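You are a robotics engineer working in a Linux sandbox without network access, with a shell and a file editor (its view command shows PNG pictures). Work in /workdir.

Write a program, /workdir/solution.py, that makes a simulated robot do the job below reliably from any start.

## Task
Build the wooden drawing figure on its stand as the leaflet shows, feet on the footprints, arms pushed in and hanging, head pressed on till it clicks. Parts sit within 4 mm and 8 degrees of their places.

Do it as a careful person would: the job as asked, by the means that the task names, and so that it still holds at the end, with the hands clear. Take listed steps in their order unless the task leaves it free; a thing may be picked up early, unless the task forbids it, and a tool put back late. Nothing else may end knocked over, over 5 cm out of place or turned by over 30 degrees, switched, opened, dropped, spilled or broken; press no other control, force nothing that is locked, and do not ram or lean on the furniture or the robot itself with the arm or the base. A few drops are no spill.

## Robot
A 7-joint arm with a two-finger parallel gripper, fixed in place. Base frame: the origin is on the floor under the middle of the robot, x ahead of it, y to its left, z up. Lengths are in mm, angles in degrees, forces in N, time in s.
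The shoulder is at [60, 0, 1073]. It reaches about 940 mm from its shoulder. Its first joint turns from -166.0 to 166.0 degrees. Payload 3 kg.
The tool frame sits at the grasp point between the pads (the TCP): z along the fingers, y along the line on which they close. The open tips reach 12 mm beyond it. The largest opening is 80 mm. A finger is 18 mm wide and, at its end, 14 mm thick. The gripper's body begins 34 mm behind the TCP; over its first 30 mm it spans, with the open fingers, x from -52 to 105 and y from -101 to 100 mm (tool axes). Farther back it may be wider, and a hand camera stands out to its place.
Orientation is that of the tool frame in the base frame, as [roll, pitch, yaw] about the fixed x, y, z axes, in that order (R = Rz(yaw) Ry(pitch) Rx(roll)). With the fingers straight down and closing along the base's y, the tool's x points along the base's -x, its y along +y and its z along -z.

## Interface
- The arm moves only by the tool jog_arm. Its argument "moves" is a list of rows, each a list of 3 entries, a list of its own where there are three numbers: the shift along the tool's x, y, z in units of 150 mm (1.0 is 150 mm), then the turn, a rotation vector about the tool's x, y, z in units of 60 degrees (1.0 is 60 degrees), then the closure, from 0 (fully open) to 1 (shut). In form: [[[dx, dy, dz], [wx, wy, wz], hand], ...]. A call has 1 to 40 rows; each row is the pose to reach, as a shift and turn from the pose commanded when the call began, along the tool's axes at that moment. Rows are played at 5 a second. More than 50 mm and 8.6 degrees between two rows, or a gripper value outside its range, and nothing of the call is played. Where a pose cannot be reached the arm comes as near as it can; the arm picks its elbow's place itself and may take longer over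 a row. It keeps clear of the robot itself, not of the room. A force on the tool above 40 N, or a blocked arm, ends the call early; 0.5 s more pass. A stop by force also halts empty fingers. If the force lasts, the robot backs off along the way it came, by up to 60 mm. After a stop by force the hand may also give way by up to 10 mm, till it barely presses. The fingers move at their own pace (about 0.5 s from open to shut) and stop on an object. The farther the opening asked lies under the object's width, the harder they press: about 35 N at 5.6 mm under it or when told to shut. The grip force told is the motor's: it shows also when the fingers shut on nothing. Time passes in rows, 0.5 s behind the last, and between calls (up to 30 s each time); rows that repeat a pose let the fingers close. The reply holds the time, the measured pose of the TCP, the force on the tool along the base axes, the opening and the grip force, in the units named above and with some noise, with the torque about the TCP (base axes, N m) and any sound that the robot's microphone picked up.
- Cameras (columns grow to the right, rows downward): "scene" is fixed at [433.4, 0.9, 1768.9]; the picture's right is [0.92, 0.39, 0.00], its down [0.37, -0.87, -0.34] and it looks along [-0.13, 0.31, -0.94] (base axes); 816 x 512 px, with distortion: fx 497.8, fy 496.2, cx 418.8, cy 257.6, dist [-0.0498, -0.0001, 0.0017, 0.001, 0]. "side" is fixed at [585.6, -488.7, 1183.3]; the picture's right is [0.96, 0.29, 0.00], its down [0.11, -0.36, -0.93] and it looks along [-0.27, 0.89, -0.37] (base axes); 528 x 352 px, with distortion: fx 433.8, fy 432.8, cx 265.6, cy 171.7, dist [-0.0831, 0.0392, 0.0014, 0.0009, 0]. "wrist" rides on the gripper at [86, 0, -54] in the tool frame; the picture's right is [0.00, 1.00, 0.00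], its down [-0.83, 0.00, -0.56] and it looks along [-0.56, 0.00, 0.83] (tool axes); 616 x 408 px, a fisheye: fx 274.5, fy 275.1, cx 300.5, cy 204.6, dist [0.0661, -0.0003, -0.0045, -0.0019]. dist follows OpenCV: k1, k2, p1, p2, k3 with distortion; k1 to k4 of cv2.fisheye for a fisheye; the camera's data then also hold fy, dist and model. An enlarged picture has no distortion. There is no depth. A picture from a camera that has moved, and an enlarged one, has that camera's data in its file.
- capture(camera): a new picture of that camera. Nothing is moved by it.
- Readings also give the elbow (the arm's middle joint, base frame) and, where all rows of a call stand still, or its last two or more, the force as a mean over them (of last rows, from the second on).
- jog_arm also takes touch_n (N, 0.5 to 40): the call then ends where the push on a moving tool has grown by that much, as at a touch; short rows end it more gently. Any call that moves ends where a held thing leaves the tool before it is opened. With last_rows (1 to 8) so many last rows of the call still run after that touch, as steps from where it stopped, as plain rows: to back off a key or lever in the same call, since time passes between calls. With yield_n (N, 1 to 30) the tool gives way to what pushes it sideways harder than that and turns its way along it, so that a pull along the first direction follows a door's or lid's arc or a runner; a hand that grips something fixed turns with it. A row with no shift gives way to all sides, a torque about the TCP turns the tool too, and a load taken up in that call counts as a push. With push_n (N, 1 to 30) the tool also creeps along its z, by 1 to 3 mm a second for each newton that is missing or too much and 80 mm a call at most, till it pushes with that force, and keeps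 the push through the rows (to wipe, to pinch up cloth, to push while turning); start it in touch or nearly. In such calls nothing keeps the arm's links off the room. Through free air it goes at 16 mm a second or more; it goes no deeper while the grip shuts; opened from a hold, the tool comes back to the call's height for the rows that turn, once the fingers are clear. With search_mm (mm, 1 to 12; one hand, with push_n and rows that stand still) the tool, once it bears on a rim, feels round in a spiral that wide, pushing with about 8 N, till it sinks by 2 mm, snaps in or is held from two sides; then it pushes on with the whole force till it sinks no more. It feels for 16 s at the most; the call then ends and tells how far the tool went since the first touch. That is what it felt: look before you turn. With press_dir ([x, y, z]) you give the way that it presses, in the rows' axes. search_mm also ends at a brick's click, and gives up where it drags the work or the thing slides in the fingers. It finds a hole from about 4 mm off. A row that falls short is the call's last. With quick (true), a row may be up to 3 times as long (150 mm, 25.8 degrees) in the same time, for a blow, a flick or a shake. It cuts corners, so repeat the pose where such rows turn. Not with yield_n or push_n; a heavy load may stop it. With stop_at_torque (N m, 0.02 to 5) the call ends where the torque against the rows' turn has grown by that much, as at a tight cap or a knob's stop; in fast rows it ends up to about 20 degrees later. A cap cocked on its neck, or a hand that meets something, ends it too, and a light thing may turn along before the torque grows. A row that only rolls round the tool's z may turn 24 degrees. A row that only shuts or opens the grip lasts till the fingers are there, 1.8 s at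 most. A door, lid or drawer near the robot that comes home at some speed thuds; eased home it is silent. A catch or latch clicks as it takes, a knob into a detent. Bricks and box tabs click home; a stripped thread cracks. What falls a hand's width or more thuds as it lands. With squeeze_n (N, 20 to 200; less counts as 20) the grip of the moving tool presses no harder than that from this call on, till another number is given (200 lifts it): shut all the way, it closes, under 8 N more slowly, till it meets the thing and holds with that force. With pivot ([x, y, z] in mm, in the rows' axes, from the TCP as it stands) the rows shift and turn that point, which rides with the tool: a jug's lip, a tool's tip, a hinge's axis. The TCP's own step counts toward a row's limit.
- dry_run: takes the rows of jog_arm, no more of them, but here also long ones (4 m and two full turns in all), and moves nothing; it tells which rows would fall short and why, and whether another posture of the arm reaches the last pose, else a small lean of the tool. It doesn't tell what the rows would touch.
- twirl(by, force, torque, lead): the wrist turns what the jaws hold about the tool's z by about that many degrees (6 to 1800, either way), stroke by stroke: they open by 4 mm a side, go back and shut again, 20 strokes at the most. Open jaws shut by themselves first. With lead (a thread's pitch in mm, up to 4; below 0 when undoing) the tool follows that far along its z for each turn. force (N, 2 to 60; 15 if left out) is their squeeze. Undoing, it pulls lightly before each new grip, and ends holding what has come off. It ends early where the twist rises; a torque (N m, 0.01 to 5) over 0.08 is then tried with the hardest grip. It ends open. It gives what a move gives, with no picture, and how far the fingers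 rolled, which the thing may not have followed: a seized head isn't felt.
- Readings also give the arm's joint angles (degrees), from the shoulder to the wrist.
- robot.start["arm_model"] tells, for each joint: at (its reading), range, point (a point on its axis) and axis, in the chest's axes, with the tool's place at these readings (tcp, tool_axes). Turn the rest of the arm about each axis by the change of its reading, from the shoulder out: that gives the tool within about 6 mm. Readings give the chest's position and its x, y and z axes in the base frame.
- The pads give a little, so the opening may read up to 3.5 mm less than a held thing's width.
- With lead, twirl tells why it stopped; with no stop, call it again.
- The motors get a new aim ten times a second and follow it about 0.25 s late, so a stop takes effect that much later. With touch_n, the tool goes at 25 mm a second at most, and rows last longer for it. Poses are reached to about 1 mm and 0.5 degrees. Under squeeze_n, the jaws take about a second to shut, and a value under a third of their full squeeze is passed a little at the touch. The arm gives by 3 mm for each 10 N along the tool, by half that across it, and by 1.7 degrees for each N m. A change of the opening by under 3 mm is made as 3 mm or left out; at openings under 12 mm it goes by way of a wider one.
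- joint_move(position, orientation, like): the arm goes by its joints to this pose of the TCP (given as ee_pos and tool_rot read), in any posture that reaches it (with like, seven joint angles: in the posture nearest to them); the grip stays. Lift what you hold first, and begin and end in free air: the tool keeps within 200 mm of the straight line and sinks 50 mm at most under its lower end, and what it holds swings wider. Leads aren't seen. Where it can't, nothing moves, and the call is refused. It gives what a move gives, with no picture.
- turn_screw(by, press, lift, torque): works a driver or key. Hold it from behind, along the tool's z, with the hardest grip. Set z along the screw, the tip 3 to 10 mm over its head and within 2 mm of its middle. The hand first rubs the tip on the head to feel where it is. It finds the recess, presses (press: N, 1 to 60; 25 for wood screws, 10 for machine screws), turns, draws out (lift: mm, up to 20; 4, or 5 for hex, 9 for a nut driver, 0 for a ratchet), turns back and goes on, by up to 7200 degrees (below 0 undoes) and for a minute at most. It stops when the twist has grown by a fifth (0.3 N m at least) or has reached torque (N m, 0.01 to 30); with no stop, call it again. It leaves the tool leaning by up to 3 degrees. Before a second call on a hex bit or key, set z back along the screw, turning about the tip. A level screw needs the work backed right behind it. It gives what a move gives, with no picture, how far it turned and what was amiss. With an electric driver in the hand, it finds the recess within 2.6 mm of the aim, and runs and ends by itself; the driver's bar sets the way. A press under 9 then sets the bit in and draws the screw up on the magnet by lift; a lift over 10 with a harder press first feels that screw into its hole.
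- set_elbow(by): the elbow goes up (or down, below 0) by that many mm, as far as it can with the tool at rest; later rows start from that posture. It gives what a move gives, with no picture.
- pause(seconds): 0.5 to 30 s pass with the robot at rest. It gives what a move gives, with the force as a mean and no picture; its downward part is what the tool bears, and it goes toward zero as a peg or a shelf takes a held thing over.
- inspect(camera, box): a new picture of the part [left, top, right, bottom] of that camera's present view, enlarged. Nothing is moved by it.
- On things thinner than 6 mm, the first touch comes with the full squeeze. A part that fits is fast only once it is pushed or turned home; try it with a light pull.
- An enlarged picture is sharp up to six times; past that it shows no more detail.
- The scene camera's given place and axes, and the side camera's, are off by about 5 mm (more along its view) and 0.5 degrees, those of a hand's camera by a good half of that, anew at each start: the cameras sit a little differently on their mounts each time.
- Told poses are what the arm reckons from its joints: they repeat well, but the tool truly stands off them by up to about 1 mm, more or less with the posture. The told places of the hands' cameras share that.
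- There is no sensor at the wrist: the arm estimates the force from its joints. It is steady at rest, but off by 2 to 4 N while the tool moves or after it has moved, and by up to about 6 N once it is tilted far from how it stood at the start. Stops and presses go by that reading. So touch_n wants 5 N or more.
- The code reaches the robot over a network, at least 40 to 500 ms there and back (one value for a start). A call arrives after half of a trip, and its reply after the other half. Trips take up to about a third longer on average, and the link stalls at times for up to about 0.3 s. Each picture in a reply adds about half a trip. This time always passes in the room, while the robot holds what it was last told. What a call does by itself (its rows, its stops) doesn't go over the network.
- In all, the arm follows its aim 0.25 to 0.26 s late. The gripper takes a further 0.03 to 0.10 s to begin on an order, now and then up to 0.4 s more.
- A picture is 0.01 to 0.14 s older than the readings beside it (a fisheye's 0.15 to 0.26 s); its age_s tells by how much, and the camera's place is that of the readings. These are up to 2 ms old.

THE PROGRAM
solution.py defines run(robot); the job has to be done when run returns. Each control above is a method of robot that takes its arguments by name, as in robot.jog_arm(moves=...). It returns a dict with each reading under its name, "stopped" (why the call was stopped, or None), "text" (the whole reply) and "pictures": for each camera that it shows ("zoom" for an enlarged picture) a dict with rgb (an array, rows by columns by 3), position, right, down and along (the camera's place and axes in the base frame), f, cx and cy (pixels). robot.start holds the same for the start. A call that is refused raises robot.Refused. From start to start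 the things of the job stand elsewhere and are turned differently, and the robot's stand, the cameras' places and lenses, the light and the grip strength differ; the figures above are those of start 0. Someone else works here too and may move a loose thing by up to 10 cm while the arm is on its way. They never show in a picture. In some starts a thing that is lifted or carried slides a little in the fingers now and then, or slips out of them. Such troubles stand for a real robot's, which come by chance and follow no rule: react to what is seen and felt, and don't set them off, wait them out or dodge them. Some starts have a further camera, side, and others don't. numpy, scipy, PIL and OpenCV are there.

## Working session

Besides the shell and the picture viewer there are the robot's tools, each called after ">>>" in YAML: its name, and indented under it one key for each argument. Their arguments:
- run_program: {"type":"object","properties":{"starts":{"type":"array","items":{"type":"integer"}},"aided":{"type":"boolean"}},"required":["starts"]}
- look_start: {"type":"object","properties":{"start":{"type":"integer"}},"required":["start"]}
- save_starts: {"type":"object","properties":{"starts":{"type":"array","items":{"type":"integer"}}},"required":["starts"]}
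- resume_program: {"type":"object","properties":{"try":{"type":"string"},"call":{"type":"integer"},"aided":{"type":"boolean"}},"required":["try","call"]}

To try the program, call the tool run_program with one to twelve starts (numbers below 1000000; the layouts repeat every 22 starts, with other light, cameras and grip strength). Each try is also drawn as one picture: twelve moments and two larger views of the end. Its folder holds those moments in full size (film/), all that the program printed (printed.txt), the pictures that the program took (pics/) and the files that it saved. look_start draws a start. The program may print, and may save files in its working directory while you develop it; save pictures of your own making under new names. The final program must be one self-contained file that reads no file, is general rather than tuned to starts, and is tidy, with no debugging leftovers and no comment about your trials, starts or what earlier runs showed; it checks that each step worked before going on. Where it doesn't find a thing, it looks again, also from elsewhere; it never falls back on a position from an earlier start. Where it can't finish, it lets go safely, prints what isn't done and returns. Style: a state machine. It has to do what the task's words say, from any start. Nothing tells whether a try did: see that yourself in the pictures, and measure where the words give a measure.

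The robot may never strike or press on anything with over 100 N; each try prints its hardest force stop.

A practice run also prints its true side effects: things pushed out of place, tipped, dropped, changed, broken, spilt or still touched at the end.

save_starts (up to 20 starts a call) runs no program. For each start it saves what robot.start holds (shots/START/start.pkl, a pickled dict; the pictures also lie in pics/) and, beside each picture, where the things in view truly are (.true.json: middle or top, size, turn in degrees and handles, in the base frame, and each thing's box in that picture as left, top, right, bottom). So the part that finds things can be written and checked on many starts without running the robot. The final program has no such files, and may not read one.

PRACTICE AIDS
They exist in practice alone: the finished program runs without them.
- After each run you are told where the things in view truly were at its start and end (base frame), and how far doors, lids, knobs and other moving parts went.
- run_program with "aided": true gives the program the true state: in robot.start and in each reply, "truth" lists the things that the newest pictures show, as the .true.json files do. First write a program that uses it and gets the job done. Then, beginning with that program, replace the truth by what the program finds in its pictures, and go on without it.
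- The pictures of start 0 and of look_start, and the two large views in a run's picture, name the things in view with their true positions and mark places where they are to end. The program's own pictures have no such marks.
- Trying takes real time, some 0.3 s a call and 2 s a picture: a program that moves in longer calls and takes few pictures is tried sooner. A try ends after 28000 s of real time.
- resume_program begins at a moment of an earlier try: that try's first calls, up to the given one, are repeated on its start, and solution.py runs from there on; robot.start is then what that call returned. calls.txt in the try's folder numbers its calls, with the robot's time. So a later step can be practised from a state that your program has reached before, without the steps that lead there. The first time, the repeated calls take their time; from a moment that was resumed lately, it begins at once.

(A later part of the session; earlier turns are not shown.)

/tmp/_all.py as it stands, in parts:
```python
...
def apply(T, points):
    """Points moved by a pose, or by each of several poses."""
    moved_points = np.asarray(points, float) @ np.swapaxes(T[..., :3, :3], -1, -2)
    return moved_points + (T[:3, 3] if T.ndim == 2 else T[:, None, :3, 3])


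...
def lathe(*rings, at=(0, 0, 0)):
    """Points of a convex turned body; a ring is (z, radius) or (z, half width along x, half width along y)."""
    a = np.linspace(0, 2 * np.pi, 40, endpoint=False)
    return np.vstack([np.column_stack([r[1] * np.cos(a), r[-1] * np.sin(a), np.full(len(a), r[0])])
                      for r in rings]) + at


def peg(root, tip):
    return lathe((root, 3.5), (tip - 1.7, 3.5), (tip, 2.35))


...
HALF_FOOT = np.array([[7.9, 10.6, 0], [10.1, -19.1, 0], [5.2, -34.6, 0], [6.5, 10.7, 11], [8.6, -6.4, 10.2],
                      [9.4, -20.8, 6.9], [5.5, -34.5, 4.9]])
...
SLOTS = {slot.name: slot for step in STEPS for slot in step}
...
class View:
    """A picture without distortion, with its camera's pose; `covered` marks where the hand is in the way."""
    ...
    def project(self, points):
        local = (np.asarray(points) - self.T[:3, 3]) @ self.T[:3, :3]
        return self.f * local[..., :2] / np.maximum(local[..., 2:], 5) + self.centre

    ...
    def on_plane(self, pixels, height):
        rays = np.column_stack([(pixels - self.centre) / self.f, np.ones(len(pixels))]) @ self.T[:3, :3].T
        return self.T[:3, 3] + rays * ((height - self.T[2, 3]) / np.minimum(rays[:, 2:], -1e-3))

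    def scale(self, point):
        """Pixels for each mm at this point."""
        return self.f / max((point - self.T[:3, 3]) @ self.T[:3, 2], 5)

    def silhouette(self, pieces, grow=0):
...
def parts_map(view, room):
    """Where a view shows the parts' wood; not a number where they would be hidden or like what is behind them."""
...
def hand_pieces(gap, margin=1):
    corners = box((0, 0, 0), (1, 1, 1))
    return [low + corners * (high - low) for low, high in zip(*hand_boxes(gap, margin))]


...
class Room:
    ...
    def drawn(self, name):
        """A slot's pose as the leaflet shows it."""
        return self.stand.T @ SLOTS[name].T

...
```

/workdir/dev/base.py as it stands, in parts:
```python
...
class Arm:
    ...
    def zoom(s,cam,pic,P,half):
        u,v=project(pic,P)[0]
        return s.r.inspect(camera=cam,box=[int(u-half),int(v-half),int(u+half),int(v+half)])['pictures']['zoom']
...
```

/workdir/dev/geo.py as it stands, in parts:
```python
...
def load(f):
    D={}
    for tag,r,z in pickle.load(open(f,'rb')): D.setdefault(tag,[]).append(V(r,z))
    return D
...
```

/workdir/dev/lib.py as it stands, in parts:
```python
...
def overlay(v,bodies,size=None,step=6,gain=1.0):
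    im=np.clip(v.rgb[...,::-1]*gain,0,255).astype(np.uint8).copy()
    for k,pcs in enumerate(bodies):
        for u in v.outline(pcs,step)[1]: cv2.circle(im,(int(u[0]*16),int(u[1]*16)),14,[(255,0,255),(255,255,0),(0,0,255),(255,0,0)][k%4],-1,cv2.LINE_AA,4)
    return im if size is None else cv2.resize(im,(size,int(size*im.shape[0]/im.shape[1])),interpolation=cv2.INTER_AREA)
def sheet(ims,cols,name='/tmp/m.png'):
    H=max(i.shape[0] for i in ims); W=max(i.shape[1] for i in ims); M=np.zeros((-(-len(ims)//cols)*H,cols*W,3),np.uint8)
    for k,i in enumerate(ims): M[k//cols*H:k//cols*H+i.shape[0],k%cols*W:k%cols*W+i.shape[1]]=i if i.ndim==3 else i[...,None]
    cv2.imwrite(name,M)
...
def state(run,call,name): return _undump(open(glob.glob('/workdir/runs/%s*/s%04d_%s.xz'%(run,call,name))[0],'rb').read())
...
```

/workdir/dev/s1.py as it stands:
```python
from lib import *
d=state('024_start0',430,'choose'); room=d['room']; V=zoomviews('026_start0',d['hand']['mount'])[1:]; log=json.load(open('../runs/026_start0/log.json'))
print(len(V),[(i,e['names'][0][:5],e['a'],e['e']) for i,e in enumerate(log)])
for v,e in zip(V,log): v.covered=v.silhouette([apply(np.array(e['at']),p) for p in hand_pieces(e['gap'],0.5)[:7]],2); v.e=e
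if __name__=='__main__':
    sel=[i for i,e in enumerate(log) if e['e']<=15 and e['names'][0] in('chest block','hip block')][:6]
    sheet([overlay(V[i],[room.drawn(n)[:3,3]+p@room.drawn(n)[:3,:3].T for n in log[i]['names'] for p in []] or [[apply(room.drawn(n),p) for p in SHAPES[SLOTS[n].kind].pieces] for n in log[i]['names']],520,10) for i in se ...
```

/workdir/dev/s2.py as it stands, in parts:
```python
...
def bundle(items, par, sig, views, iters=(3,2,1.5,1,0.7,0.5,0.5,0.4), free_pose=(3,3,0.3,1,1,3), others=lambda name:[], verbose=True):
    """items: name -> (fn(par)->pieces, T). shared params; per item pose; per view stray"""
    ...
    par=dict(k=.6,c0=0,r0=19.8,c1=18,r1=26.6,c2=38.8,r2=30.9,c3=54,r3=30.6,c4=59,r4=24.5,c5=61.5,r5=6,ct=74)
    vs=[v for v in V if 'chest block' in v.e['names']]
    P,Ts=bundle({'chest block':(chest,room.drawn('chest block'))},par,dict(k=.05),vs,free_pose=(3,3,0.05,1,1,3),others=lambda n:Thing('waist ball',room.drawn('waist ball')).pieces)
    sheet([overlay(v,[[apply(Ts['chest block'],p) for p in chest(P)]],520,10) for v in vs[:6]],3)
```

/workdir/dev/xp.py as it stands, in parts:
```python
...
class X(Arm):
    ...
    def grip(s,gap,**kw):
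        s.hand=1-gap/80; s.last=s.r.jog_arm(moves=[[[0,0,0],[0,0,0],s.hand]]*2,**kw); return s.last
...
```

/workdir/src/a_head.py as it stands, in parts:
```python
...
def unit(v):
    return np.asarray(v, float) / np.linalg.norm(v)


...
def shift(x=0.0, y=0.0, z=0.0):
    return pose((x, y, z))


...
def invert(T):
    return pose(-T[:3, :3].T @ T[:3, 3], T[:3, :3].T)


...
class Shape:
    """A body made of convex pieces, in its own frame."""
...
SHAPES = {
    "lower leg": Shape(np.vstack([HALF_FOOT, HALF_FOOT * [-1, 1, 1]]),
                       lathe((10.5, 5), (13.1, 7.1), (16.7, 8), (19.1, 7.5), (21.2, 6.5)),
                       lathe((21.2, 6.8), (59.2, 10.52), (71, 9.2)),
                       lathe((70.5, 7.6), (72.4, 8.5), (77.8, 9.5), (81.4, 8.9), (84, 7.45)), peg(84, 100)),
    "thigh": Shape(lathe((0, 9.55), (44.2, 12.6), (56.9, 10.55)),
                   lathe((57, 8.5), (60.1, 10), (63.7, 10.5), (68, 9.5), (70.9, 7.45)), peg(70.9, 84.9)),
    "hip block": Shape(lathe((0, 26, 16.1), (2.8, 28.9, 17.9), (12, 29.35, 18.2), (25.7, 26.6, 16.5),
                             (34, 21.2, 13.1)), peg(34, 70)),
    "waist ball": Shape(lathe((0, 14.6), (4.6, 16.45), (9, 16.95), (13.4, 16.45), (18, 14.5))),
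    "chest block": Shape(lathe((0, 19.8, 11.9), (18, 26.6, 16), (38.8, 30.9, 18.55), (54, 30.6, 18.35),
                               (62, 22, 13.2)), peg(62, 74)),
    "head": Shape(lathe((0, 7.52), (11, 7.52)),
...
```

View /tmp/m.png

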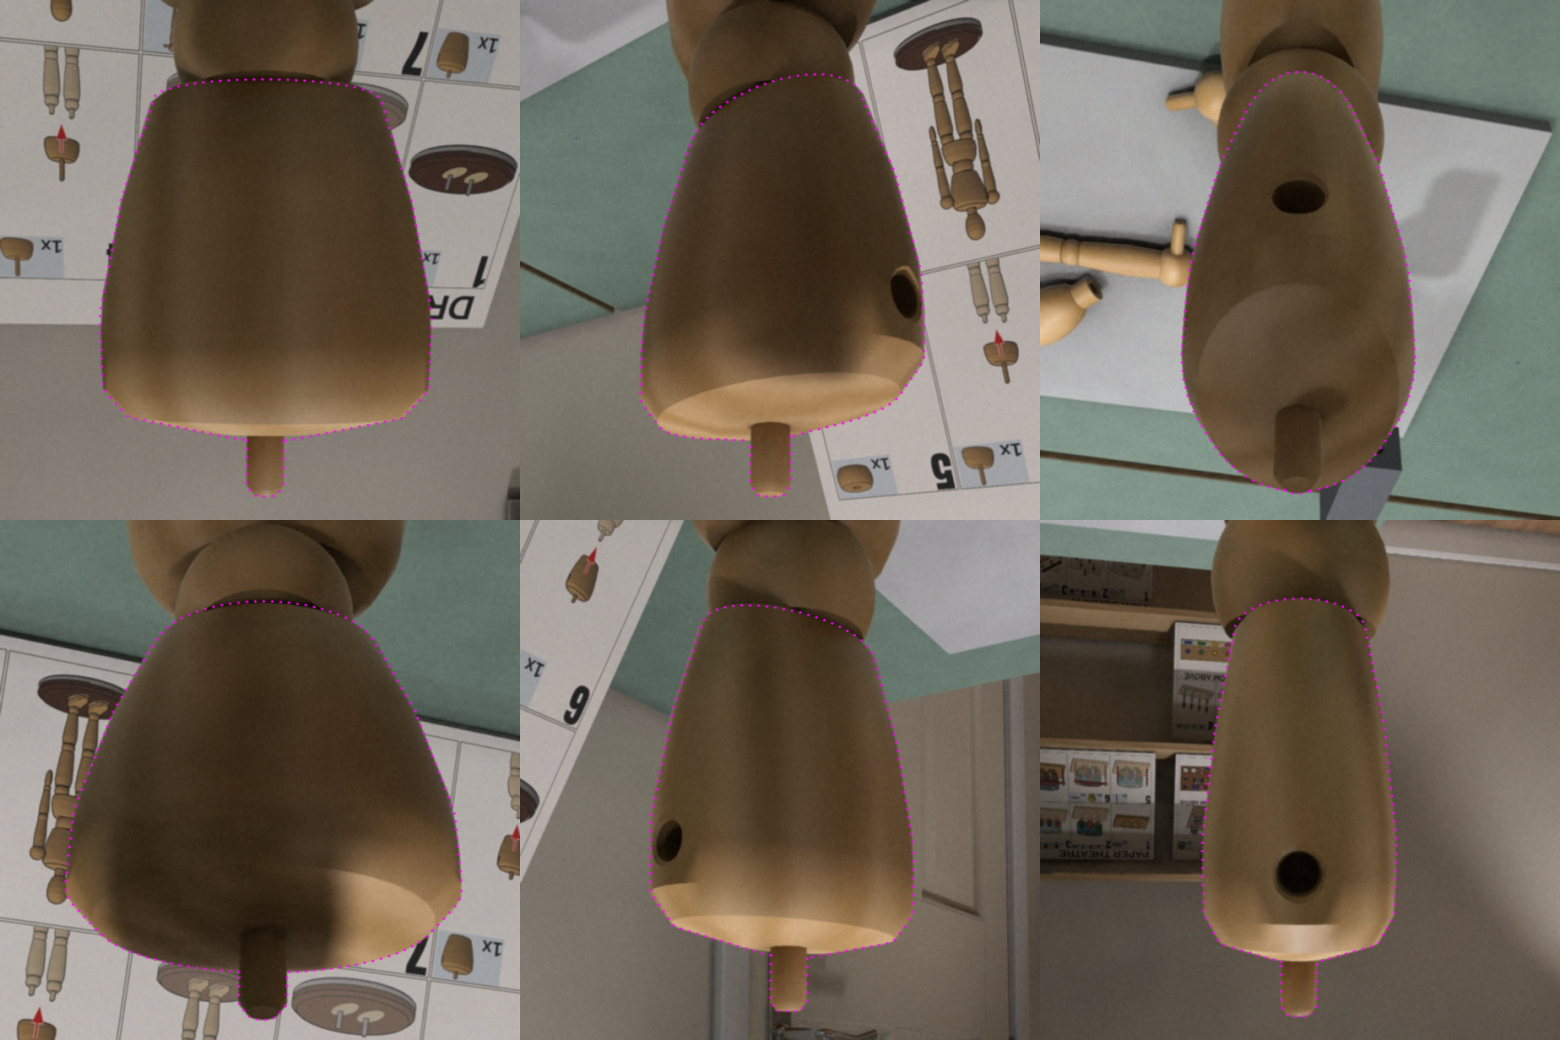

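```bash
cd /workdir/dev && cat > s3.py <<'EOF'
from s2 import *
def hip(p):
    k=p['hk']; return [lathe(*[(p['h%d'%i],p['hr%d'%i],p['hr%d'%i]*k) for i in range(6)]),peg(34,70)]
def waist(p): return [lathe(*[(p['w%d'%i],p['wr%d'%i]) for i in range(5)])]
def thigh(p): return [lathe(*[(p['t%d'%i],p['tr%d'%i]) for i in range(4)]),lathe(*[(p['t%d'%i],p['tr%d'%i]) for i in range(4,9)]),peg(70.9,84.9)]
def leg(p):
    F=np.array([[p['fx%d'%i],p['fy%d'%i],p['fz%d'%i]] for i in range(len(HALF_FOOT))])
    return [np.vstack([F,F*[-1,1,1]]),lathe(*[(p['l%d'%i],p['lr%d'%i]) for i in range(5)]),lathe(*[(p['l%d'%i],p['lr%d'%i]) for i in range(5,9)]),lathe(*[(p['l%d'%i],p['lr%d'%i]) for i in range(9,14)]),peg(84,100)]
par=dict(k=.6,c0=0,r0=20.8,c1=18.8,r1=26.9,c2=39.5,r2=31,c3=53.4,r3=30.6,c4=58.6,r4=26,c5=62.8,r5=6.4,ct=73.8,hk=.62)
def put(a,b,L):
    for i,(z,r) in enumerate(L): par[a%i]=z; par[b%i]=r
put('h%d','hr%d',[(0,26),(2.8,28.9),(12,29.35),(25.7,26.6),(31,23.5),(34,21.2)])
put('w%d','wr%d',[(0,14.6),(4.6,16.45),(9,16.95),(13.4,16.45),(18,14.5)])
put('t%d','tr%d',[(0,9.55),(20,11),(44.2,12.6),(56.9,10.55),(57,8.5),(60.1,10),(63.7,10.5),(68,9.5),(70.9,7.45)])
put('l%d','lr%d',[(10.5,5),(13.1,7.1),(16.7,8),(19.1,7.5),(21.2,6.5),(21.2,6.8),(40,8.7),(59.2,10.52),(71,9.2),(70.5,7.6),(72.4,8.5),(77.8,9.5),(81.4,8.9),(84,7.45)])
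for i,f in enumerate(HALF_FOOT): par['fx%d'%i],par['fy%d'%i],par['fz%d'%i]=f
sig=dict(k=.05,hk=.05,c0=.02,h0=.02,w0=.02,t0=.02,fz0=.02,fz1=.02,fz2=.02)
fn={'chest block':chest,'hip block':hip,'waist ball':waist,'thigh':thigh,'lower leg':leg}
items={n:(fn[SLOTS[n].kind],room.drawn(n)) for n in room.built}
print([e['names'] for e in log[:4]])
for v in V: v.e['all']=set(room.built)
t=time.time(); P,Ts=bundle(items,par,{**{k:0.7 for k in par},**sig},V,iters=(2,1.2,0.7,0.5,0.4,0.4),free_pose=(3,3,0.25,1,1,3)); print(time.time()-t)
pickle.dump((P,Ts,[v.T for v in V]),open('/tmp/s3.pkl','wb'))
sheet([overlay(V[i],[[apply(Ts[n],p) for p in items[n][0](P)] for n in V[i].e['names']],520,10) for i in (1,2,3,7,17,21)],3)
EOF
time python s3.py | tail -11
```

```text
31 [(0, 'chest', -90, 4), (1, 'hip b', -90, 4), (2, 'left ', -90, 4), (3, 'left ', -90, 4), (4, 'chest', -135, 25), (5, 'hip b', -135, 25), (6, 'left ', -135, 25), (7, 'left ', -135, 25), (8, 'chest', -180, 45), (9, 'hip b', -180, 45), (10, 'left ', -180, 45), (11, 'chest', -90, 40), (12, 'hip b', -90, 40), (13, 'left ', -90, 40), (14, 'chest', -45, 15), (15, 'hip b', -45, 15), (16, 'left ', -45, 15), (17, 'left ', -45, 15), (18, 'chest', 0, 4), (19, 'hip b', 0, 4), (20, 'left ', 0, 4), (21, 'left ', 0, 4), (22, 'chest', 0, 50), (23, 'hip b', 0, 50), (24, 'left ', 0, 50), (25, 'chest', 90, 45), (26, 'hip b', 90, 45), (27, 'left ', 90, 45), (28, 'chest', 45, 55), (29, 'hip b', 45, 55), (30, 'left ', 45, 55)]
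[['chest block'], ['hip block', 'waist ball'], ['left thigh', 'right thigh'], ['left lower leg', 'right lower leg']]
{'k': 0.6, 'c0': 0.0, 'r0': 20.79, 'c1': 18.72, 'r1': 26.98, 'c2': 39.97, 'r2': 30.91, 'c3': 53.17, 'r3': 30.57, 'c4': 58.3, 'r4': 26.01, 'c5': 62.55, 'r5': 6.36, 'ct': 73.32, 'hk': 0.62, 'h0': -0.0, 'hr0': 26.47, 'h1': 3.07, 'hr1': 28.95, 'h2': 11.17, 'hr2': 29.42, 'h3': 24.18, 'hr3': 26.86, 'h4': 31.74, 'hr4': 23.14, 'h5': 33.92, 'hr5': 20.22, 'w0': -0.0, 'wr0': 14.72, 'w1': 5.04, 'wr1': 16.56, 'w2': 9.04, 'wr2': 16.97, 'w3': 12.92, 'wr3': 16.48, 'w4': 17.79, 'wr4': 14.56, 't0': 0.0, 'tr0': 9.26, 't1': 20.0, 'tr1': 11.17, 't2': 44.7, 'tr2': 12.48, 't3': 56.62, 'tr3': 10.5, 't4': 57.02, 'tr4': 8.45, 't5': 60.27, 'tr5': 10.1, 't6': 63.59, 'tr6': 10.41, 't7': 67.66, 'tr7': 9.57, 't8': 70.7, 'tr8': 7.17, 'l0': 10.5, 'lr0': 5.0, 'l1': 13.1, 'lr1': 7.1, 'l2': 16.69, 'lr2': 7.89, 'l3': 19.12, 'lr3': 7.63, 'l4': 21.2, 'lr4': 6.5, 'l5': 21.21, 'lr5': 6.68, 'l6': 40.01, 'lr6': 8.84, 'l7': 59.51, 'lr7': 10.48, 'l8': 71.01, 'lr8': 9.34, 'l9': 70.5, 'lr9': 7.6, 'l10': 72.37, 'lr10': 8.74, 'l11': 77.88, 'lr11': 9.4, 'l12': 81.12, 'lr12': 8.96, 'l13': 83.75, 'lr13': 7.05, 'fx0': 7.54, 'fy0': 10.43, 'fz0': -0.0, 'fx1': 11.1, 'fy1': -18.92, 'fz1': -0.0, 'fx2': 4.82, 'fy2': -34.57, 'fz2': -0.0, 'fx3': 6.79, 'fy3': 10.52, 'fz3': 10.96, 'fx4': 8.98, 'fy4': -6.08, 'fz4': 10.11, 'fx5': 9.05, 'fy5': -20.92, 'fz5': 6.83, 'fx6': 6.47, 'fy6': -34.55, 'fz6': 5.13}
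right lower leg sup 0.78 905 pose [-0.25 -0.32 -0.06] [-0.08  0.02  0.34]
left lower leg sup 0.78 954 pose [-0.24  0.03 -0.08] [0.   0.06 0.39]
right thigh sup 0.99 1039 pose [-0.11 -0.09  0.02] [0.05 0.02 0.39]
left thigh sup 0.99 1209 pose [ 0.01  0.12 -0.  ] [-0.02  0.06  2.29]
hip block sup 0.98 1956 pose [ 0.4  -0.28 -0.37] [0.05 0.11 0.3 ]
waist ball sup 0.96 474 pose [ 0.6  -0.44 -0.09] [-0.27  0.32 -0.54]
chest block sup 0.96 2677 pose [ 0.33 -0.43  0.43] [-0.03  0.11 -0.39]
7.768473386764526
real	0m9.429s
user	0m10.945s
sys	0m0.399s
```

View /tmp/m.png

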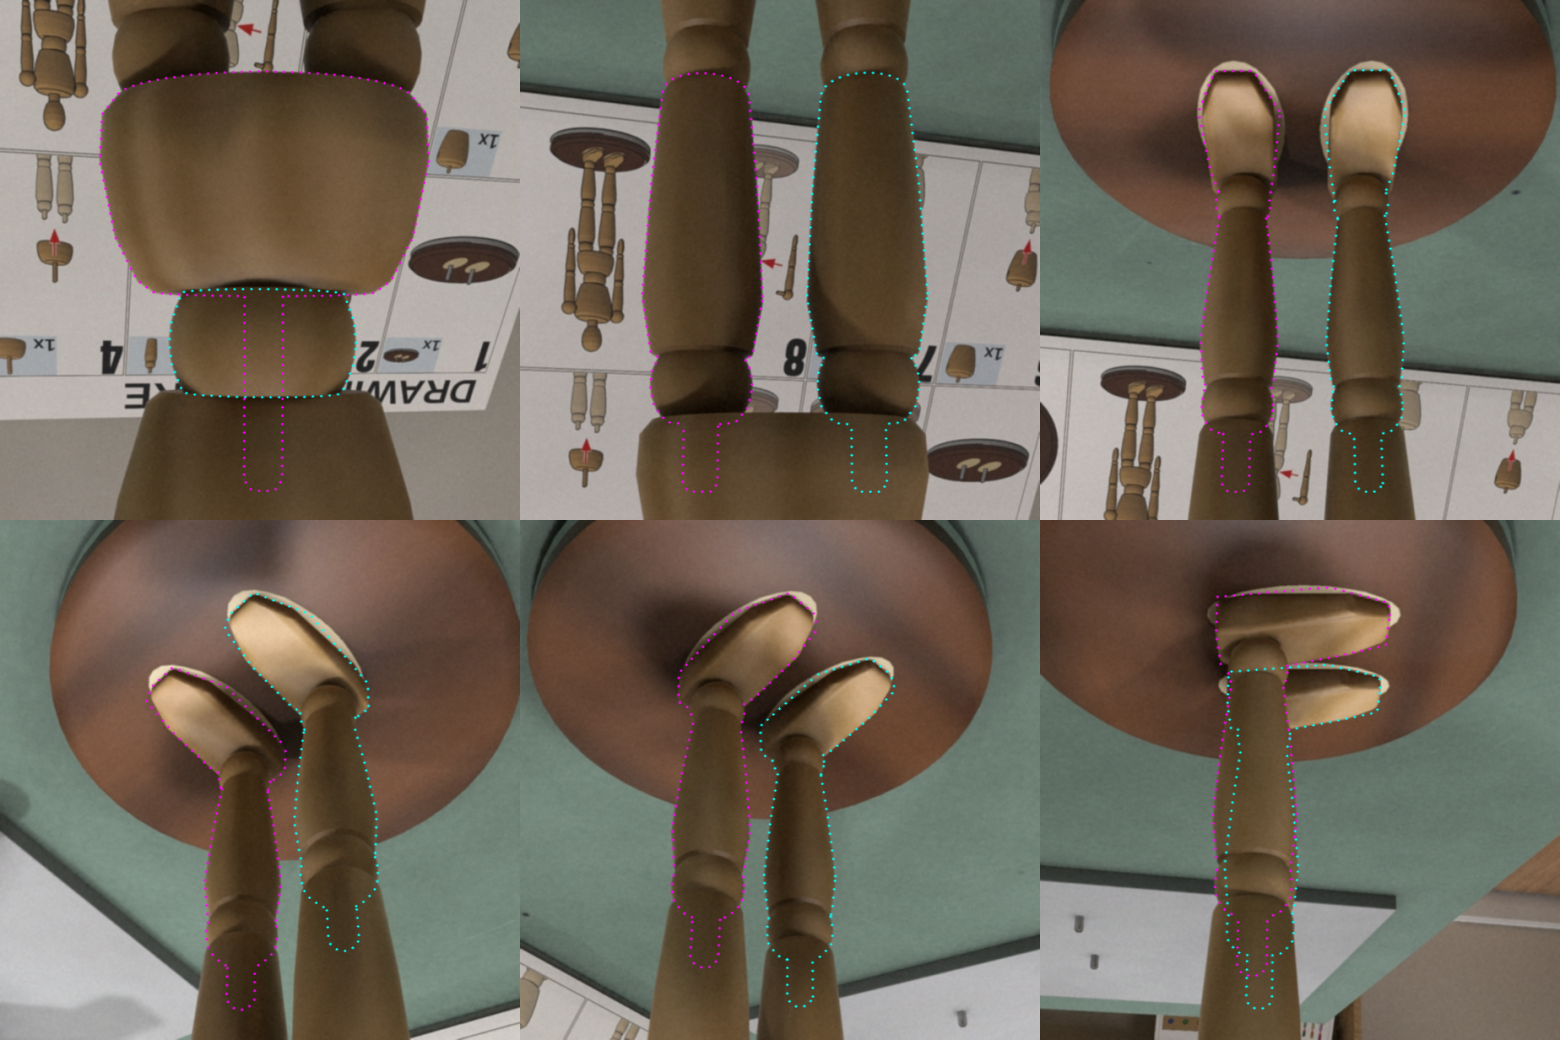

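```bash
cd /workdir && python - <<'EOF'
import re
s=open('src/a_head.py').read()
s=s.replace('''    lathe((21.2, 6.8), (59.2, 10.52), (71, 9.2)),
                       lathe((70.5, 7.6), (72.4, 8.5), (77.8, 9.5), (81.4, 8.9), (84, 7.45)), peg(84, 100)),''','''    lathe((21.2, 6.7), (40, 8.85), (59.5, 10.5), (71, 9.3)),
                       lathe((70.5, 7.6), (72.4, 8.7), (77.8, 9.45), (81.2, 8.95), (83.9, 7.1)), peg(83.9, 100)),''')
s=s.replace('''Shape(lathe((0, 9.55), (44.2, 12.6), (56.9, 10.55)),
                   lathe((57, 8.5), (60.1, 10), (63.7, 10.5), (68, 9.5), (70.9, 7.45)), peg(70.9, 84.9)),''','''Shape(lathe((0, 9.3), (20, 11.2), (44.7, 12.5), (56.7, 10.5)),
                   lathe((56.7, 8.4), (60.3, 10.1), (63.6, 10.45), (67.7, 9.55), (70.8, 7.2)), peg(70.8, 84.9)),''')
s=s.replace('''Shape(lathe((0, 26, 16.1), (2.8, 28.9, 17.9), (12, 29.35, 18.2), (25.7, 26.6, 16.5),
                             (34, 21.2, 13.1)), peg(34, 70)),''','''Shape(lathe((0, 26.5), (3, 28.95), (11.1, 29.4), (24.1, 26.85), (31.6, 23.15), (33.8, 20.2))
                       * [1, 0.62, 1], peg(33.8, 70)),''')
s=s.replace('''Shape(lathe((0, 19.8, 11.9), (18, 26.6, 16), (38.8, 30.9, 18.55), (54, 30.6, 18.35),
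                               (62, 22, 13.2)), peg(62, 74)),''','''Shape(lathe((0, 20.7), (19, 27), (40.2, 30.9), (53.5, 30.6), (58.6, 26), (62.8, 6.4))
                         * [1, 0.6, 1], peg(62, 73.8)),''')
s=s.replace("lathe((0, 14.6), (4.6, 16.45), (9, 16.95), (13.4, 16.45), (18, 14.5))","lathe((0, 14.65), (5, 16.55), (9, 17), (13, 16.55), (18, 14.55))")
open('src/a_head.py','w').write(s)
EOF
sed -n '/^SHAPES/,/^}/p' src/a_head.py
cd dev; cat > s4.py <<'EOF'
from s1 import *
P,Ts,VT=pickle.load(open('/tmp/s3.pkl','rb'))
for v,T in zip(V,VT): v.T=T
C=Ts['chest block']@shift(z=-0.43)
for i,v in enumerate(V):
    if 'chest block' not in v.e['names']: continue
    for s in (-1,1):
        c=apply(C,[30.7*s,0,46.5]); n=C[:3,0]*s
        if unit(v.T[:3,3]-c)@n<0.3: continue
        u=v.project(c); r=int(7*v.scale(c)); x0,y0=int(u[0])-r,int(u[1])-r
        g=v.rgb[y0:y0+2*r,x0:x0+2*r,1]; th=(np.percentile(g,3)*0.6+np.median(g)*0.4); m=ndimage.binary_opening(g<th,iterations=2)
        lab,k=ndimage.label(m); m=lab==lab[r,r]; yy,xx=np.nonzero(m); px=np.column_stack([xx+x0,yy+y0])
        rays=np.column_stack([(px-v.centre)/v.f,np.ones(len(px))])@v.T[:3,:3].T; t=((c-v.T[:3,3])@n)/(rays@n); L=apply(invert(C),v.T[:3,3]+rays*t[:,None])
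        print(i,v.e['a'],v.e['e'],s,'hole centre',(L.min(0)+L.max(0))/2,'size',np.ptp(L,axis=0))
EOF
python s4.py | tail -n +2; grep -n "arm\|head" ../runs/024_start4/printed.txt | grep "sup" | head -70
```

```text
SHAPES = {
    "lower leg": Shape(np.vstack([HALF_FOOT, HALF_FOOT * [-1, 1, 1]]),
                       lathe((10.5, 5), (13.1, 7.1), (16.7, 8), (19.1, 7.5), (21.2, 6.5)),
                       lathe((21.2, 6.7), (40, 8.85), (59.5, 10.5), (71, 9.3)),
                       lathe((70.5, 7.6), (72.4, 8.7), (77.8, 9.45), (81.2, 8.95), (83.9, 7.1)), peg(83.9, 100)),
    "thigh": Shape(lathe((0, 9.3), (20, 11.2), (44.7, 12.5), (56.7, 10.5)),
                   lathe((56.7, 8.4), (60.3, 10.1), (63.6, 10.45), (67.7, 9.55), (70.8, 7.2)), peg(70.8, 84.9)),
    "hip block": Shape(lathe((0, 26.5), (3, 28.95), (11.1, 29.4), (24.1, 26.85), (31.6, 23.15), (33.8, 20.2))
                       * [1, 0.62, 1], peg(33.8, 70)),
    "waist ball": Shape(lathe((0, 14.65), (5, 16.55), (9, 17), (13, 16.55), (18, 14.55))),
    "chest block": Shape(lathe((0, 20.7), (19, 27), (40.2, 30.9), (53.5, 30.6), (58.6, 26), (62.8, 6.4))
                         * [1, 0.6, 1], peg(62, 73.8)),
    "head": Shape(lathe((0, 7.52), (11, 7.52)),
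                  lathe((11, 7.55), (15, 11), (23.8, 14.15), (34, 15.5), (43, 14.3), (49.6, 10.45), (52.6, 4.8))),
    "arm": Shape(lathe(*[(11 * math.sin(a), 11 * math.cos(a)) for a in np.linspace(-1.4, 1.4, 11)]),
                 peg(8, 27)[:, [2, 0, 1]],
                 lathe((-8, 7.4), (-21.6, 8.3), (-56, 6.5)), lathe((-56, 6.4), (-67, 6.7), (-80, 6), (-108, 4.1)),
                 lathe((-108, 3, 4.5), (-117.3, 3.7, 8.7), (-128, 2.9, 6.4), (-132, 0.9, 2.2))),
    "stand": Shape(lathe((-22, 72), (0, 72)), *[lathe((0, 3), (20, 3), at=(x, 0, 0)) for x in (-17, 17)], cell=5),
    "board": Shape(box((-130, -150, -9), (130, 150, 0)), cell=8),
    "hanger": Shape(box((-12, -12, 0), (12, 12, 128)), box((-30.5, -12, 128), (30.5, 12, 152)), cell=4),
    "leaflet": Shape(np.vstack([box((-210, 0, 0), (210, 4, 0)), box((-210, 189, 265), (210, 193, 265))]), cell=12),
}
4 -135 25 -1 hole centre [-30.7   -1.57  46.42] size [0.   6.99 7.15]
8 -180 45 -1 hole centre [-30.7   -0.04  46.87] size [0.   6.9  6.71]
14 -45 15 1 hole centre [30.7  -1.09 46.36] size [0.   6.77 6.34]
18 0 4 1 hole centre [30.7   0.03 45.82] size [0.   6.99 6.84]
22 0 50 1 hole centre [30.7  -0.03 47.56] size [0.   6.69 5.76]
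218:    loose head        n1 sup 1.00/54 d [-1.   0.6 -0. ] [0.  0.  0.2]
219:    loose head        n2 sup 0.97/322 d [0.8 0.2 0.2] [-0.1 -0.3 -0. ]
223:    held  head        sup 0.80/198 d [-0.9 -0.3  0.8] [0.1 0.6 0.1] gap 32.0
228:    held  head        sup 0.86/193 d [ 0.1  0.  -0. ] [ 0.  -0.5 -0. ] gap 32.0
239:    held  head        sup 0.87/188 d [-0.2  0.2 -0. ] [ 0.8  0.1 -1.1] gap 31.8
244:    held  head        sup 0.88/188 d [-0.1 -0.1 -0.1] [0.2 0.  0. ] gap 31.8
258:    built head            n2 sup 0.90/105 vs drawn [-0.8  0.1  3.2] [0. 0. 0.]
262:    built head            n2 sup 0.90/209 vs drawn [-1.5 -0.7  4.1] [0. 0. 0.]
277:    built head            n2 sup 0.99/100 vs drawn [-0.7 -0.3 -0.2] [0. 0. 0.]
281:    loose arm         n1 sup 0.95/128 d [-0.8  0.3 -0. ] [ 0.1 -0.   0.5]
291:    loose arm         n1 sup 0.97/129 d [ 0.9  0.3 -0. ] [ 0.1 -0.1  0. ]
293:    loose arm         n2 sup 0.86/359 d [ 0.2  0.4 -1.2] [ 0.3 -0.2 -0.4]
297:    held  arm         sup 0.78/107 d [ 0.7 -1.2  0.2] [ -0.3 -10.2   0.2] gap 13.5
302:    held  arm         sup 0.83/115 d [ 0.1 -0.  -0.5] [0.1 0.7 0.2] gap 13.5
313:    held  arm         sup 0.84/116 d [-0.3 -0.2 -0.4] [-0.2  0.6 -0.1] gap 13.5
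318:    held  arm         sup 0.82/114 d [-0.5  0.  -0.5] [-0.2  0.2  0.2] gap 13.5
331:    built head            n2 sup 0.94/84 vs drawn [-1.1 -1.1  0.6] [0. 0. 0.]
332:    built right arm       n2 sup 0.64/138 vs drawn [-3.9 -1.6 -0.8] [-1.8 -0.1 -0.7]
336:    loose arm         n1 sup 0.91/130 d [ 0.   0.4 -0. ] [-0.  -0.1 -0.3]
346:    loose arm         n1 sup 0.95/129 d [ 0.2  0.9 -0. ] [-0.1 -0.1 -0.3]
348:    loose arm         n2 sup 0.84/360 d [ 0.4 -0.3 -1. ] [-0.1 -0.5 -0.3]
352:    held  arm         sup 0.80/117 d [ 2.4 -0.  -0. ] [-0.6 -0.9  0.2] gap 12.8
357:    held  arm         sup 0.84/111 d [ 0.7 -0.2 -0.8] [-0.4 -1.7 -0.2] gap 12.8
370:    built head            n2 sup 0.92/95 vs drawn [-1.5 -0.6  0.7] [ 0.  0. -0.]
371:    built right arm       n2 sup 0.55/146 vs drawn [-4.6 -1.7 -0.7] [ 0.4 -0.1 -0.7]
372:    built left arm        n2 sup 0.59/133 vs drawn [ 0.2 -1.1 -1.2] [-1.2 -0.1  0.2]
376:    built right arm       n2 sup 0.84/63 vs drawn [-5.7 -1.1 -1.1] [ 0.4 -0.1 -0.7]
388:    built head            n2 sup 0.98/90 vs drawn [-0.6 -0.5  0.2] [0. 0. 0.]
389:    built right arm       n2 sup 0.54/127 vs drawn [-2.3  2.8 -3.3] [-3.5 -0.1  0.5]
390:    built left arm        n2 sup 0.53/144 vs drawn [ 1.  -1.3 -0.9] [-0.3 -0.   0.2]
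```

```bash
cd /workdir && sed -i 's/253\.5/252.9/' src/a_head.py && ls runs/024_start4 | grep -i arm | tr '\n' ' '; cd dev; python - <<'EOF'
from lib import *
F=sorted(glob.glob('../runs/024_start4/f*loose_arm.jpg'))
G=sorted(glob.glob('../runs/024_start4/f*built_*arm.jpg'))
H=sorted(glob.glob('../runs/024_start4/f*held_arm.jpg'))
a=cv2.imread(F[2])[:,-520:]; b=cv2.imread(G[1]); c=cv2.imread(H[0]); d=cv2.imread(H[-1]); e=cv2.imread(F[-1])[:,-520:]
sheet([a,b[:,:520],b[:,520:1040],c,d,e],3)
EOF
```

```text
f0597_loose_arm.jpg f0622_loose_arm.jpg f0624_loose_arm.jpg f0637_held_arm.jpg f0649_held_arm.jpg f0677_held_arm.jpg f0686_held_arm.jpg f0708_built_right_arm.jpg f0714_loose_arm.jpg f0739_loose_arm.jpg f0741_loose_arm.jpg f0751_held_arm.jpg f0763_held_arm.jpg f0783_built_left_arm.jpg f0791_built_right_arm.jpg f0810_built_left_arm.jpg 
```

View /tmp/m.png

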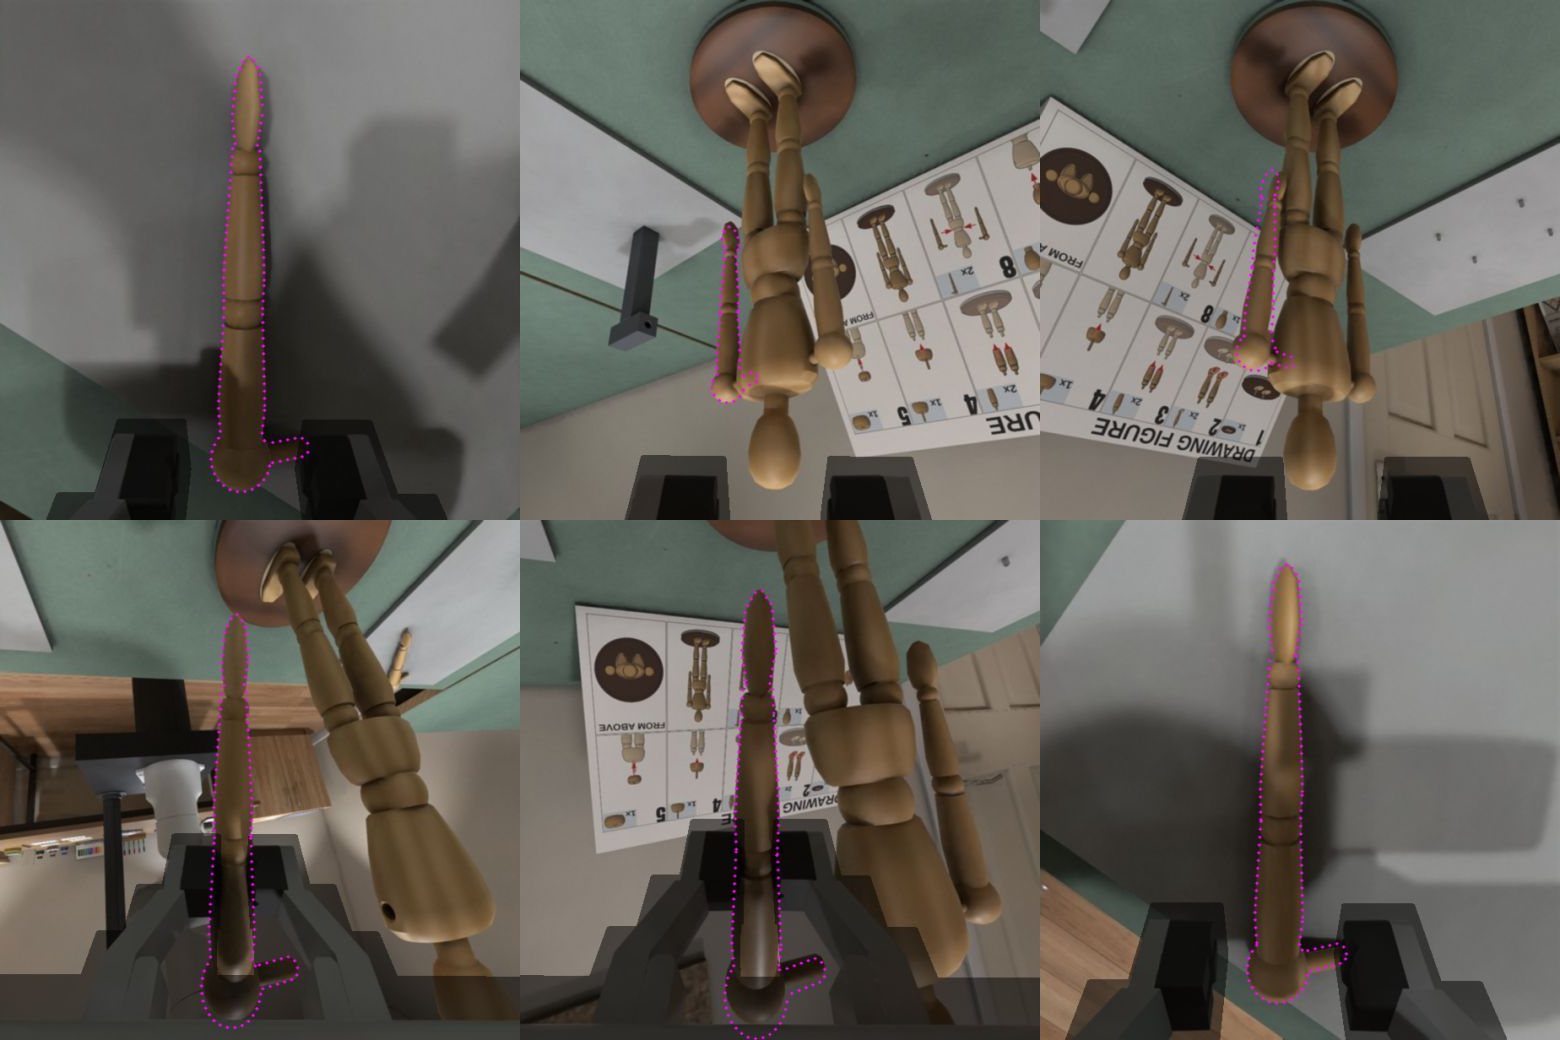

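```bash
cd /workdir && grep -h "heard" runs/02[34]*/printed.txt | sed 's/call.*//' | sort | uniq -c; grep -n -B6 "strays seen" runs/024_start4/printed.txt | grep -v "built" | cut -c1-150 | head -50; ls runs/024_start4/pics | head -8; ls runs/024_start4/pics | wc -l; grep -n "press" runs/024*/printed.txt | cut -c1-110 | head -60
```

```text
      2       heard snap 
      1       heard thud 
      1       heard thud, thud, thud 
165-[385|503s|425] choose
166-  PLAN chest block tilt 0 cost 2.40 | z 77.0 open 7/23 tw 0 | pick lean 0 | place lean 0 from -125 cam - spin 0 | exit [  0.   0. 100.]
167-[385|503s|427] approach
168-    loose chest block n1 sup 1.00/64 d [-0.2  1.2 -0. ] [-0.  -0.   0.1]
169:    strays seen
--
173-[391|513s|434] survey
174-    parts [('head', [724, -236, 764], 79), ('chest block', [756, -384, 787], 0), ('arm', [635, -390, 759], 91), ('arm', [542, -293, 758], 88)] str
175-[406|531s|450] choose
176-  PLAN chest block tilt 0 cost 0.31 | z 49.2 open 37/53 tw 0 over | pick lean 20 | place lean 20 from -0 cam up spin 180 | exit [  0.   0. 100.]
177-[406|531s|453] approach
178-    loose chest block n1 sup 1.00/65 d [-0.1  0.5 -0. ] [-0.   0.   3.3]
179:    strays seen
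--
186-[420|557s|469] survey
187-    parts [('head', [725, -236, 764], 78), ('chest block', [761, -387, 787], 0), ('arm', [635, -390, 759], 90), ('arm', [543, -293, 758], 88)] str
188-[433|571s|481] choose
189-  PLAN chest block tilt 0 cost 1.60 | z 52.0 open 62/78 tw 0 | pick lean 0 | place lean 0 from -125 cam - spin 180 | exit [ 0.  0. 90.]
190-[433|571s|484] approach
191-    loose chest block n1 sup 1.00/64 d [-0.1  1.1 -0. ] [ 0.  -0.   1.5]
192:    strays seen
--
278-[591|781s|710] choose
279-  PLAN right arm tilt 90 cost 2.89 | z -42.1 open 16/32 tw 0 over | pick lean 20 | place lean 27 from 117 cam down spin -45 | exit [  0.   0. 120.
280-[591|781s|719] approach
281-    loose arm         n1 sup 0.95/128 d [-0.8  0.3 -0. ] [ 0.1 -0.   0.5]
282:    strays seen
--
286-[598|800s|729] survey
287-    parts [('arm', [634, -391, 759], 90), ('arm', [543, -293, 758], 87)] strays 0
288-[617|824s|747] choose
289-  PLAN right arm tilt 90 cost 2.63 | z -42.1 open 16/32 tw 0 over | pick lean 20 | place lean 38 from 118 cam down spin -35 | exit [  0.   0. 120.
290-[617|824s|756] approach
291-    loose arm         n1 sup 0.97/129 d [ 0.9  0.3 -0. ] [ 0.1 -0.1  0. ]
292:    strays seen
--
333-[708|948s|893] choose
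334-  PLAN left arm tilt 87 cost 1.32 | z -53.1 open 14/30 tw 0 | pick lean 17 | place lean 47 from -61 cam down spin -25 | exit [ 0.  0. 50.]
335-[708|948s|894] approach
336-    loose arm         n1 sup 0.91/130 d [ 0.   0.4 -0. ] [-0.  -0.1 -0.3]
337:    strays seen
--
341-[715|960s|900] survey
342-    parts [('arm', [543, -293, 758], 87)] strays 1
343-[732|982s|917] choose
344-  PLAN left arm tilt 87 cost 1.32 | z -53.1 open 14/30 tw 0 | pick lean 17 | place lean 47 from -63 cam down spin -25 | exit [ 0.  0. 50.]
345-[732|982s|918] approach
346-    loose arm         n1 sup 0.95/129 d [ 0.2  0.9 -0. ] [-0.1 -0.1 -0.3]
347:    strays seen
000_scene.json
000_scene.png
000_side.json
000_side.png
000_wrist.json
000_wrist.png
002_scene.json
002_scene.png
340
runs/024_start0/printed.txt:26:    press 7 -> h -0.1 F [1.2, -1.2, 0.0] gap 18.7
runs/024_start0/printed.txt:46:    press 7 -> h -0.0 F [0.1, -1.4, 0.8] gap 18.7
runs/024_start0/printed.txt:67:    press 7 -> h -0.6 F [-0.3, -0.5, 1.1] gap 23.1
runs/024_start0/printed.txt:89:    press 7 -> h -0.6 F [-0.2, -1.1, 0.7] gap 22.9
runs/024_start0/printed.txt:125:    press 7 -> h 0.2 F [0.6, -1.4, 1.1] gap 6.4
runs/024_start0/printed.txt:149:    press 7 -> h -0.0 F [-0.7, -1.8, -0.5] gap 31.9
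runs/024_start0/printed.txt:185:    press 7 -> h 1.4 F [-0.3, -0.2, 0.9] gap 36.3
runs/024_start0/printed.txt:222:    press 7 -> h 12.6 F [-0.2, -1.5, 1.3] gap 28.2
runs/024_start0/printed.txt:238:    press 7 -> h 5.2 F [-0.9, -0.9, 0.7] gap 28.2
runs/024_start1/printed.txt:26:    press 7 -> h 20.3 F [-1.4, 1.1, 1.5] gap 19.2
runs/024_start1/printed.txt:42:    press 7 -> h 1.5 F [2.4, -0.4, 1.5] gap 19.2
runs/024_start1/printed.txt:62:    press 7 -> h 1.2 F [-1.4, -1.3, 1.0] gap 17.8
runs/024_start1/printed.txt:83:    press 7 -> h -0.5 F [-2.0, 0.4, 1.5] gap 23.4
runs/024_start1/printed.txt:105:    press 7 -> h -0.3 F [-1.1, 0.8, 1.3] gap 22.4
runs/024_start1/printed.txt:130:    press 7 -> h 0.3 F [-1.9, 0.2, 1.4] gap 6.3
runs/024_start1/printed.txt:154:    press 7 -> h -0.0 F [-0.8, -1.0, 1.6] gap 32.5
runs/024_start1/printed.txt:201:    press 7 -> h 0.5 F [-0.7, -0.2, 0.8] gap 36.4
runs/024_start1/printed.txt:238:    press 7 -> h 6.0 F [1.6, -0.5, 2.4] gap 28.0
runs/024_start1/printed.txt:239:    press 28 -> h 4.3 F [1.8, 1.4, 3.8] gap 28.0
runs/024_start4/printed.txt:26:    press 7 -> h -1.1 F [-2.4, 0.5, 2.5] gap 17.8
runs/024_start4/printed.txt:46:    press 7 -> h 0.8 F [-0.8, 0.8, 2.3] gap 18.5
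runs/024_start4/printed.txt:67:    press 7 -> h -0.3 F [0.0, 1.7, 2.0] gap 22.8
runs/024_start4/printed.txt:89:    press 7 -> h 0.9 F [0.7, 0.5, 1.8] gap 22.2
runs/024_start4/printed.txt:114:    press 7 -> h 13.2 F [1.9, 1.1, 1.2] gap 6.2
runs/024_start4/printed.txt:132:    press 7 -> h -0.1 F [0.2, 2.2, 0.9] gap 6.2
runs/024_start4/printed.txt:156:    press 7 -> h -0.2 F [-0.2, 0.1, 1.8] gap 32.0
runs/024_start4/printed.txt:205:    press 7 -> h -1.2 F [0.5, 0.6, 1.6] gap 60.2
runs/024_start4/printed.txt:231:    press 7 -> h 10.8 F [2.0, 0.3, -3.7] gap 31.8
runs/024_start4/printed.txt:247:    press 7 -> h 5.8 F [2.1, -1.2, -2.0] gap 31.8
runs/024_start4/printed.txt:248:    press 28 -> h 1.3 F [0.3, 0.3, 1.9] gap 30.5
```

```bash
cd /workdir/dev && ls ../runs/024_start4 | grep approach | tr '\n' ' '; cat > s5.py <<'EOF'
from lib import *
ims=[]
def zoom_after(run,call):
    import re
    F=sorted(glob.glob('/workdir/runs/%s/pics/*zoom.png'%run)); return F
F=zoom_after('024_start4',0); print(len(F),[f[-13:] for f in F[-12:]])
calls=[l for l in open('../runs/024_start4/calls.txt')]; print(calls[:3],calls[590:600])
EOF
python s5.py
```

```text
s0069_approach.xz s0117_approach.xz s0163_approach.xz s0209_approach.xz s0253_approach.xz s0340_approach.xz s0385_approach.xz s0406_approach.xz s0433_approach.xz s0478_approach.xz s0562_approach.xz s0591_approach.xz s0617_approach.xz s0708_approach.xz s0732_approach.xz s0783_approach.xz 166 ['/809_zoom.png', '/813_zoom.png', '/817_zoom.png', '/820_zoom.png', '/821_zoom.png', '/826_zoom.png', '/836_zoom.png', '/841_zoom.png', '/848_zoom.png', '/850_zoom.png', '/864_zoom.png', '/869_zoom.png']
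['1 1.2 s jog_arm\n', '2 1.4 s capture\n', '3 3.4 s joint_move\n'] ['591 781.5 s inspect\n', '592 791.6 s jog_arm\n', '593 793.4 s joint_move\n', '594 795.4 s joint_move\n', '595 797.3 s joint_move\n', '596 798.4 s joint_move\n', '597 798.6 s inspect\n', '598 799.8 s jog_arm\n', '599 801.6 s joint_move\n', '600 803.5 s joint_move\n']
```

```bash
cd /workdir/dev && cat >> lib.py <<'EOF'
def inspects(run):
    d=glob.glob('/workdir/runs/%s*'%run)[0]
    calls=[int(l.split()[0]) for l in open(d+'/calls.txt') if 'inspect' in l]
    F=sorted(glob.glob(d+'/pics/*zoom.png'),key=lambda f:int(f.split('/')[-1].split('_')[0]))
    n=min(len(calls),len(F)); return dict(zip(calls[-n:],F[-n:]))
def view_at(run,call,hand,gap):
    I=inspects(run); c=min(k for k in I if k>=call); z=json.load(open(I[c][:-3]+'json')); z['rgb']=cv2.imread(I[c])[...,::-1].copy()
    v=View(z,hand['gains']); v.T=v.told@hand['mount']; v.at=v.told@invert(hand['camera']); v.call=c; v.gap=gap
    v.covered=v.silhouette([apply(v.at,p) for p in hand_pieces(gap,0.5)[:7]],2); return v
EOF
cat > s5.py <<'EOF'
from lib import *
ims=[]
for run,c in (('024_start4',385),('024_start4',591),('024_start4',708)):
    d=state(run,c,'approach'); room=d['room']; view=view_at(run,c+1,d['hand'],d['plan'].grip.opening)
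    mm = view.scale(view.on_plane(view.centre[None], room.table_height)[0])
    known = view.silhouette([piece for part in room.loose for piece in part.pieces], round(5 * mm))
    strays = ndimage.binary_opening((parts_map(view, room) > 0.6) & ~known, iterations=math.ceil(2.5 * mm))
    im=overlay(view,[p.pieces for p in room.loose]); im[strays]=(0,0,255); ims.append(cv2.resize(im,(480,480))); print(mm,strays.sum()/mm**2)
sheet(ims,3)
EOF
python s5.py
```

```text
1.3033515618294294 3308.3630536178453
1.68311848203363 680.5776011612046
1.6186639192335388 569.8314766138658
```

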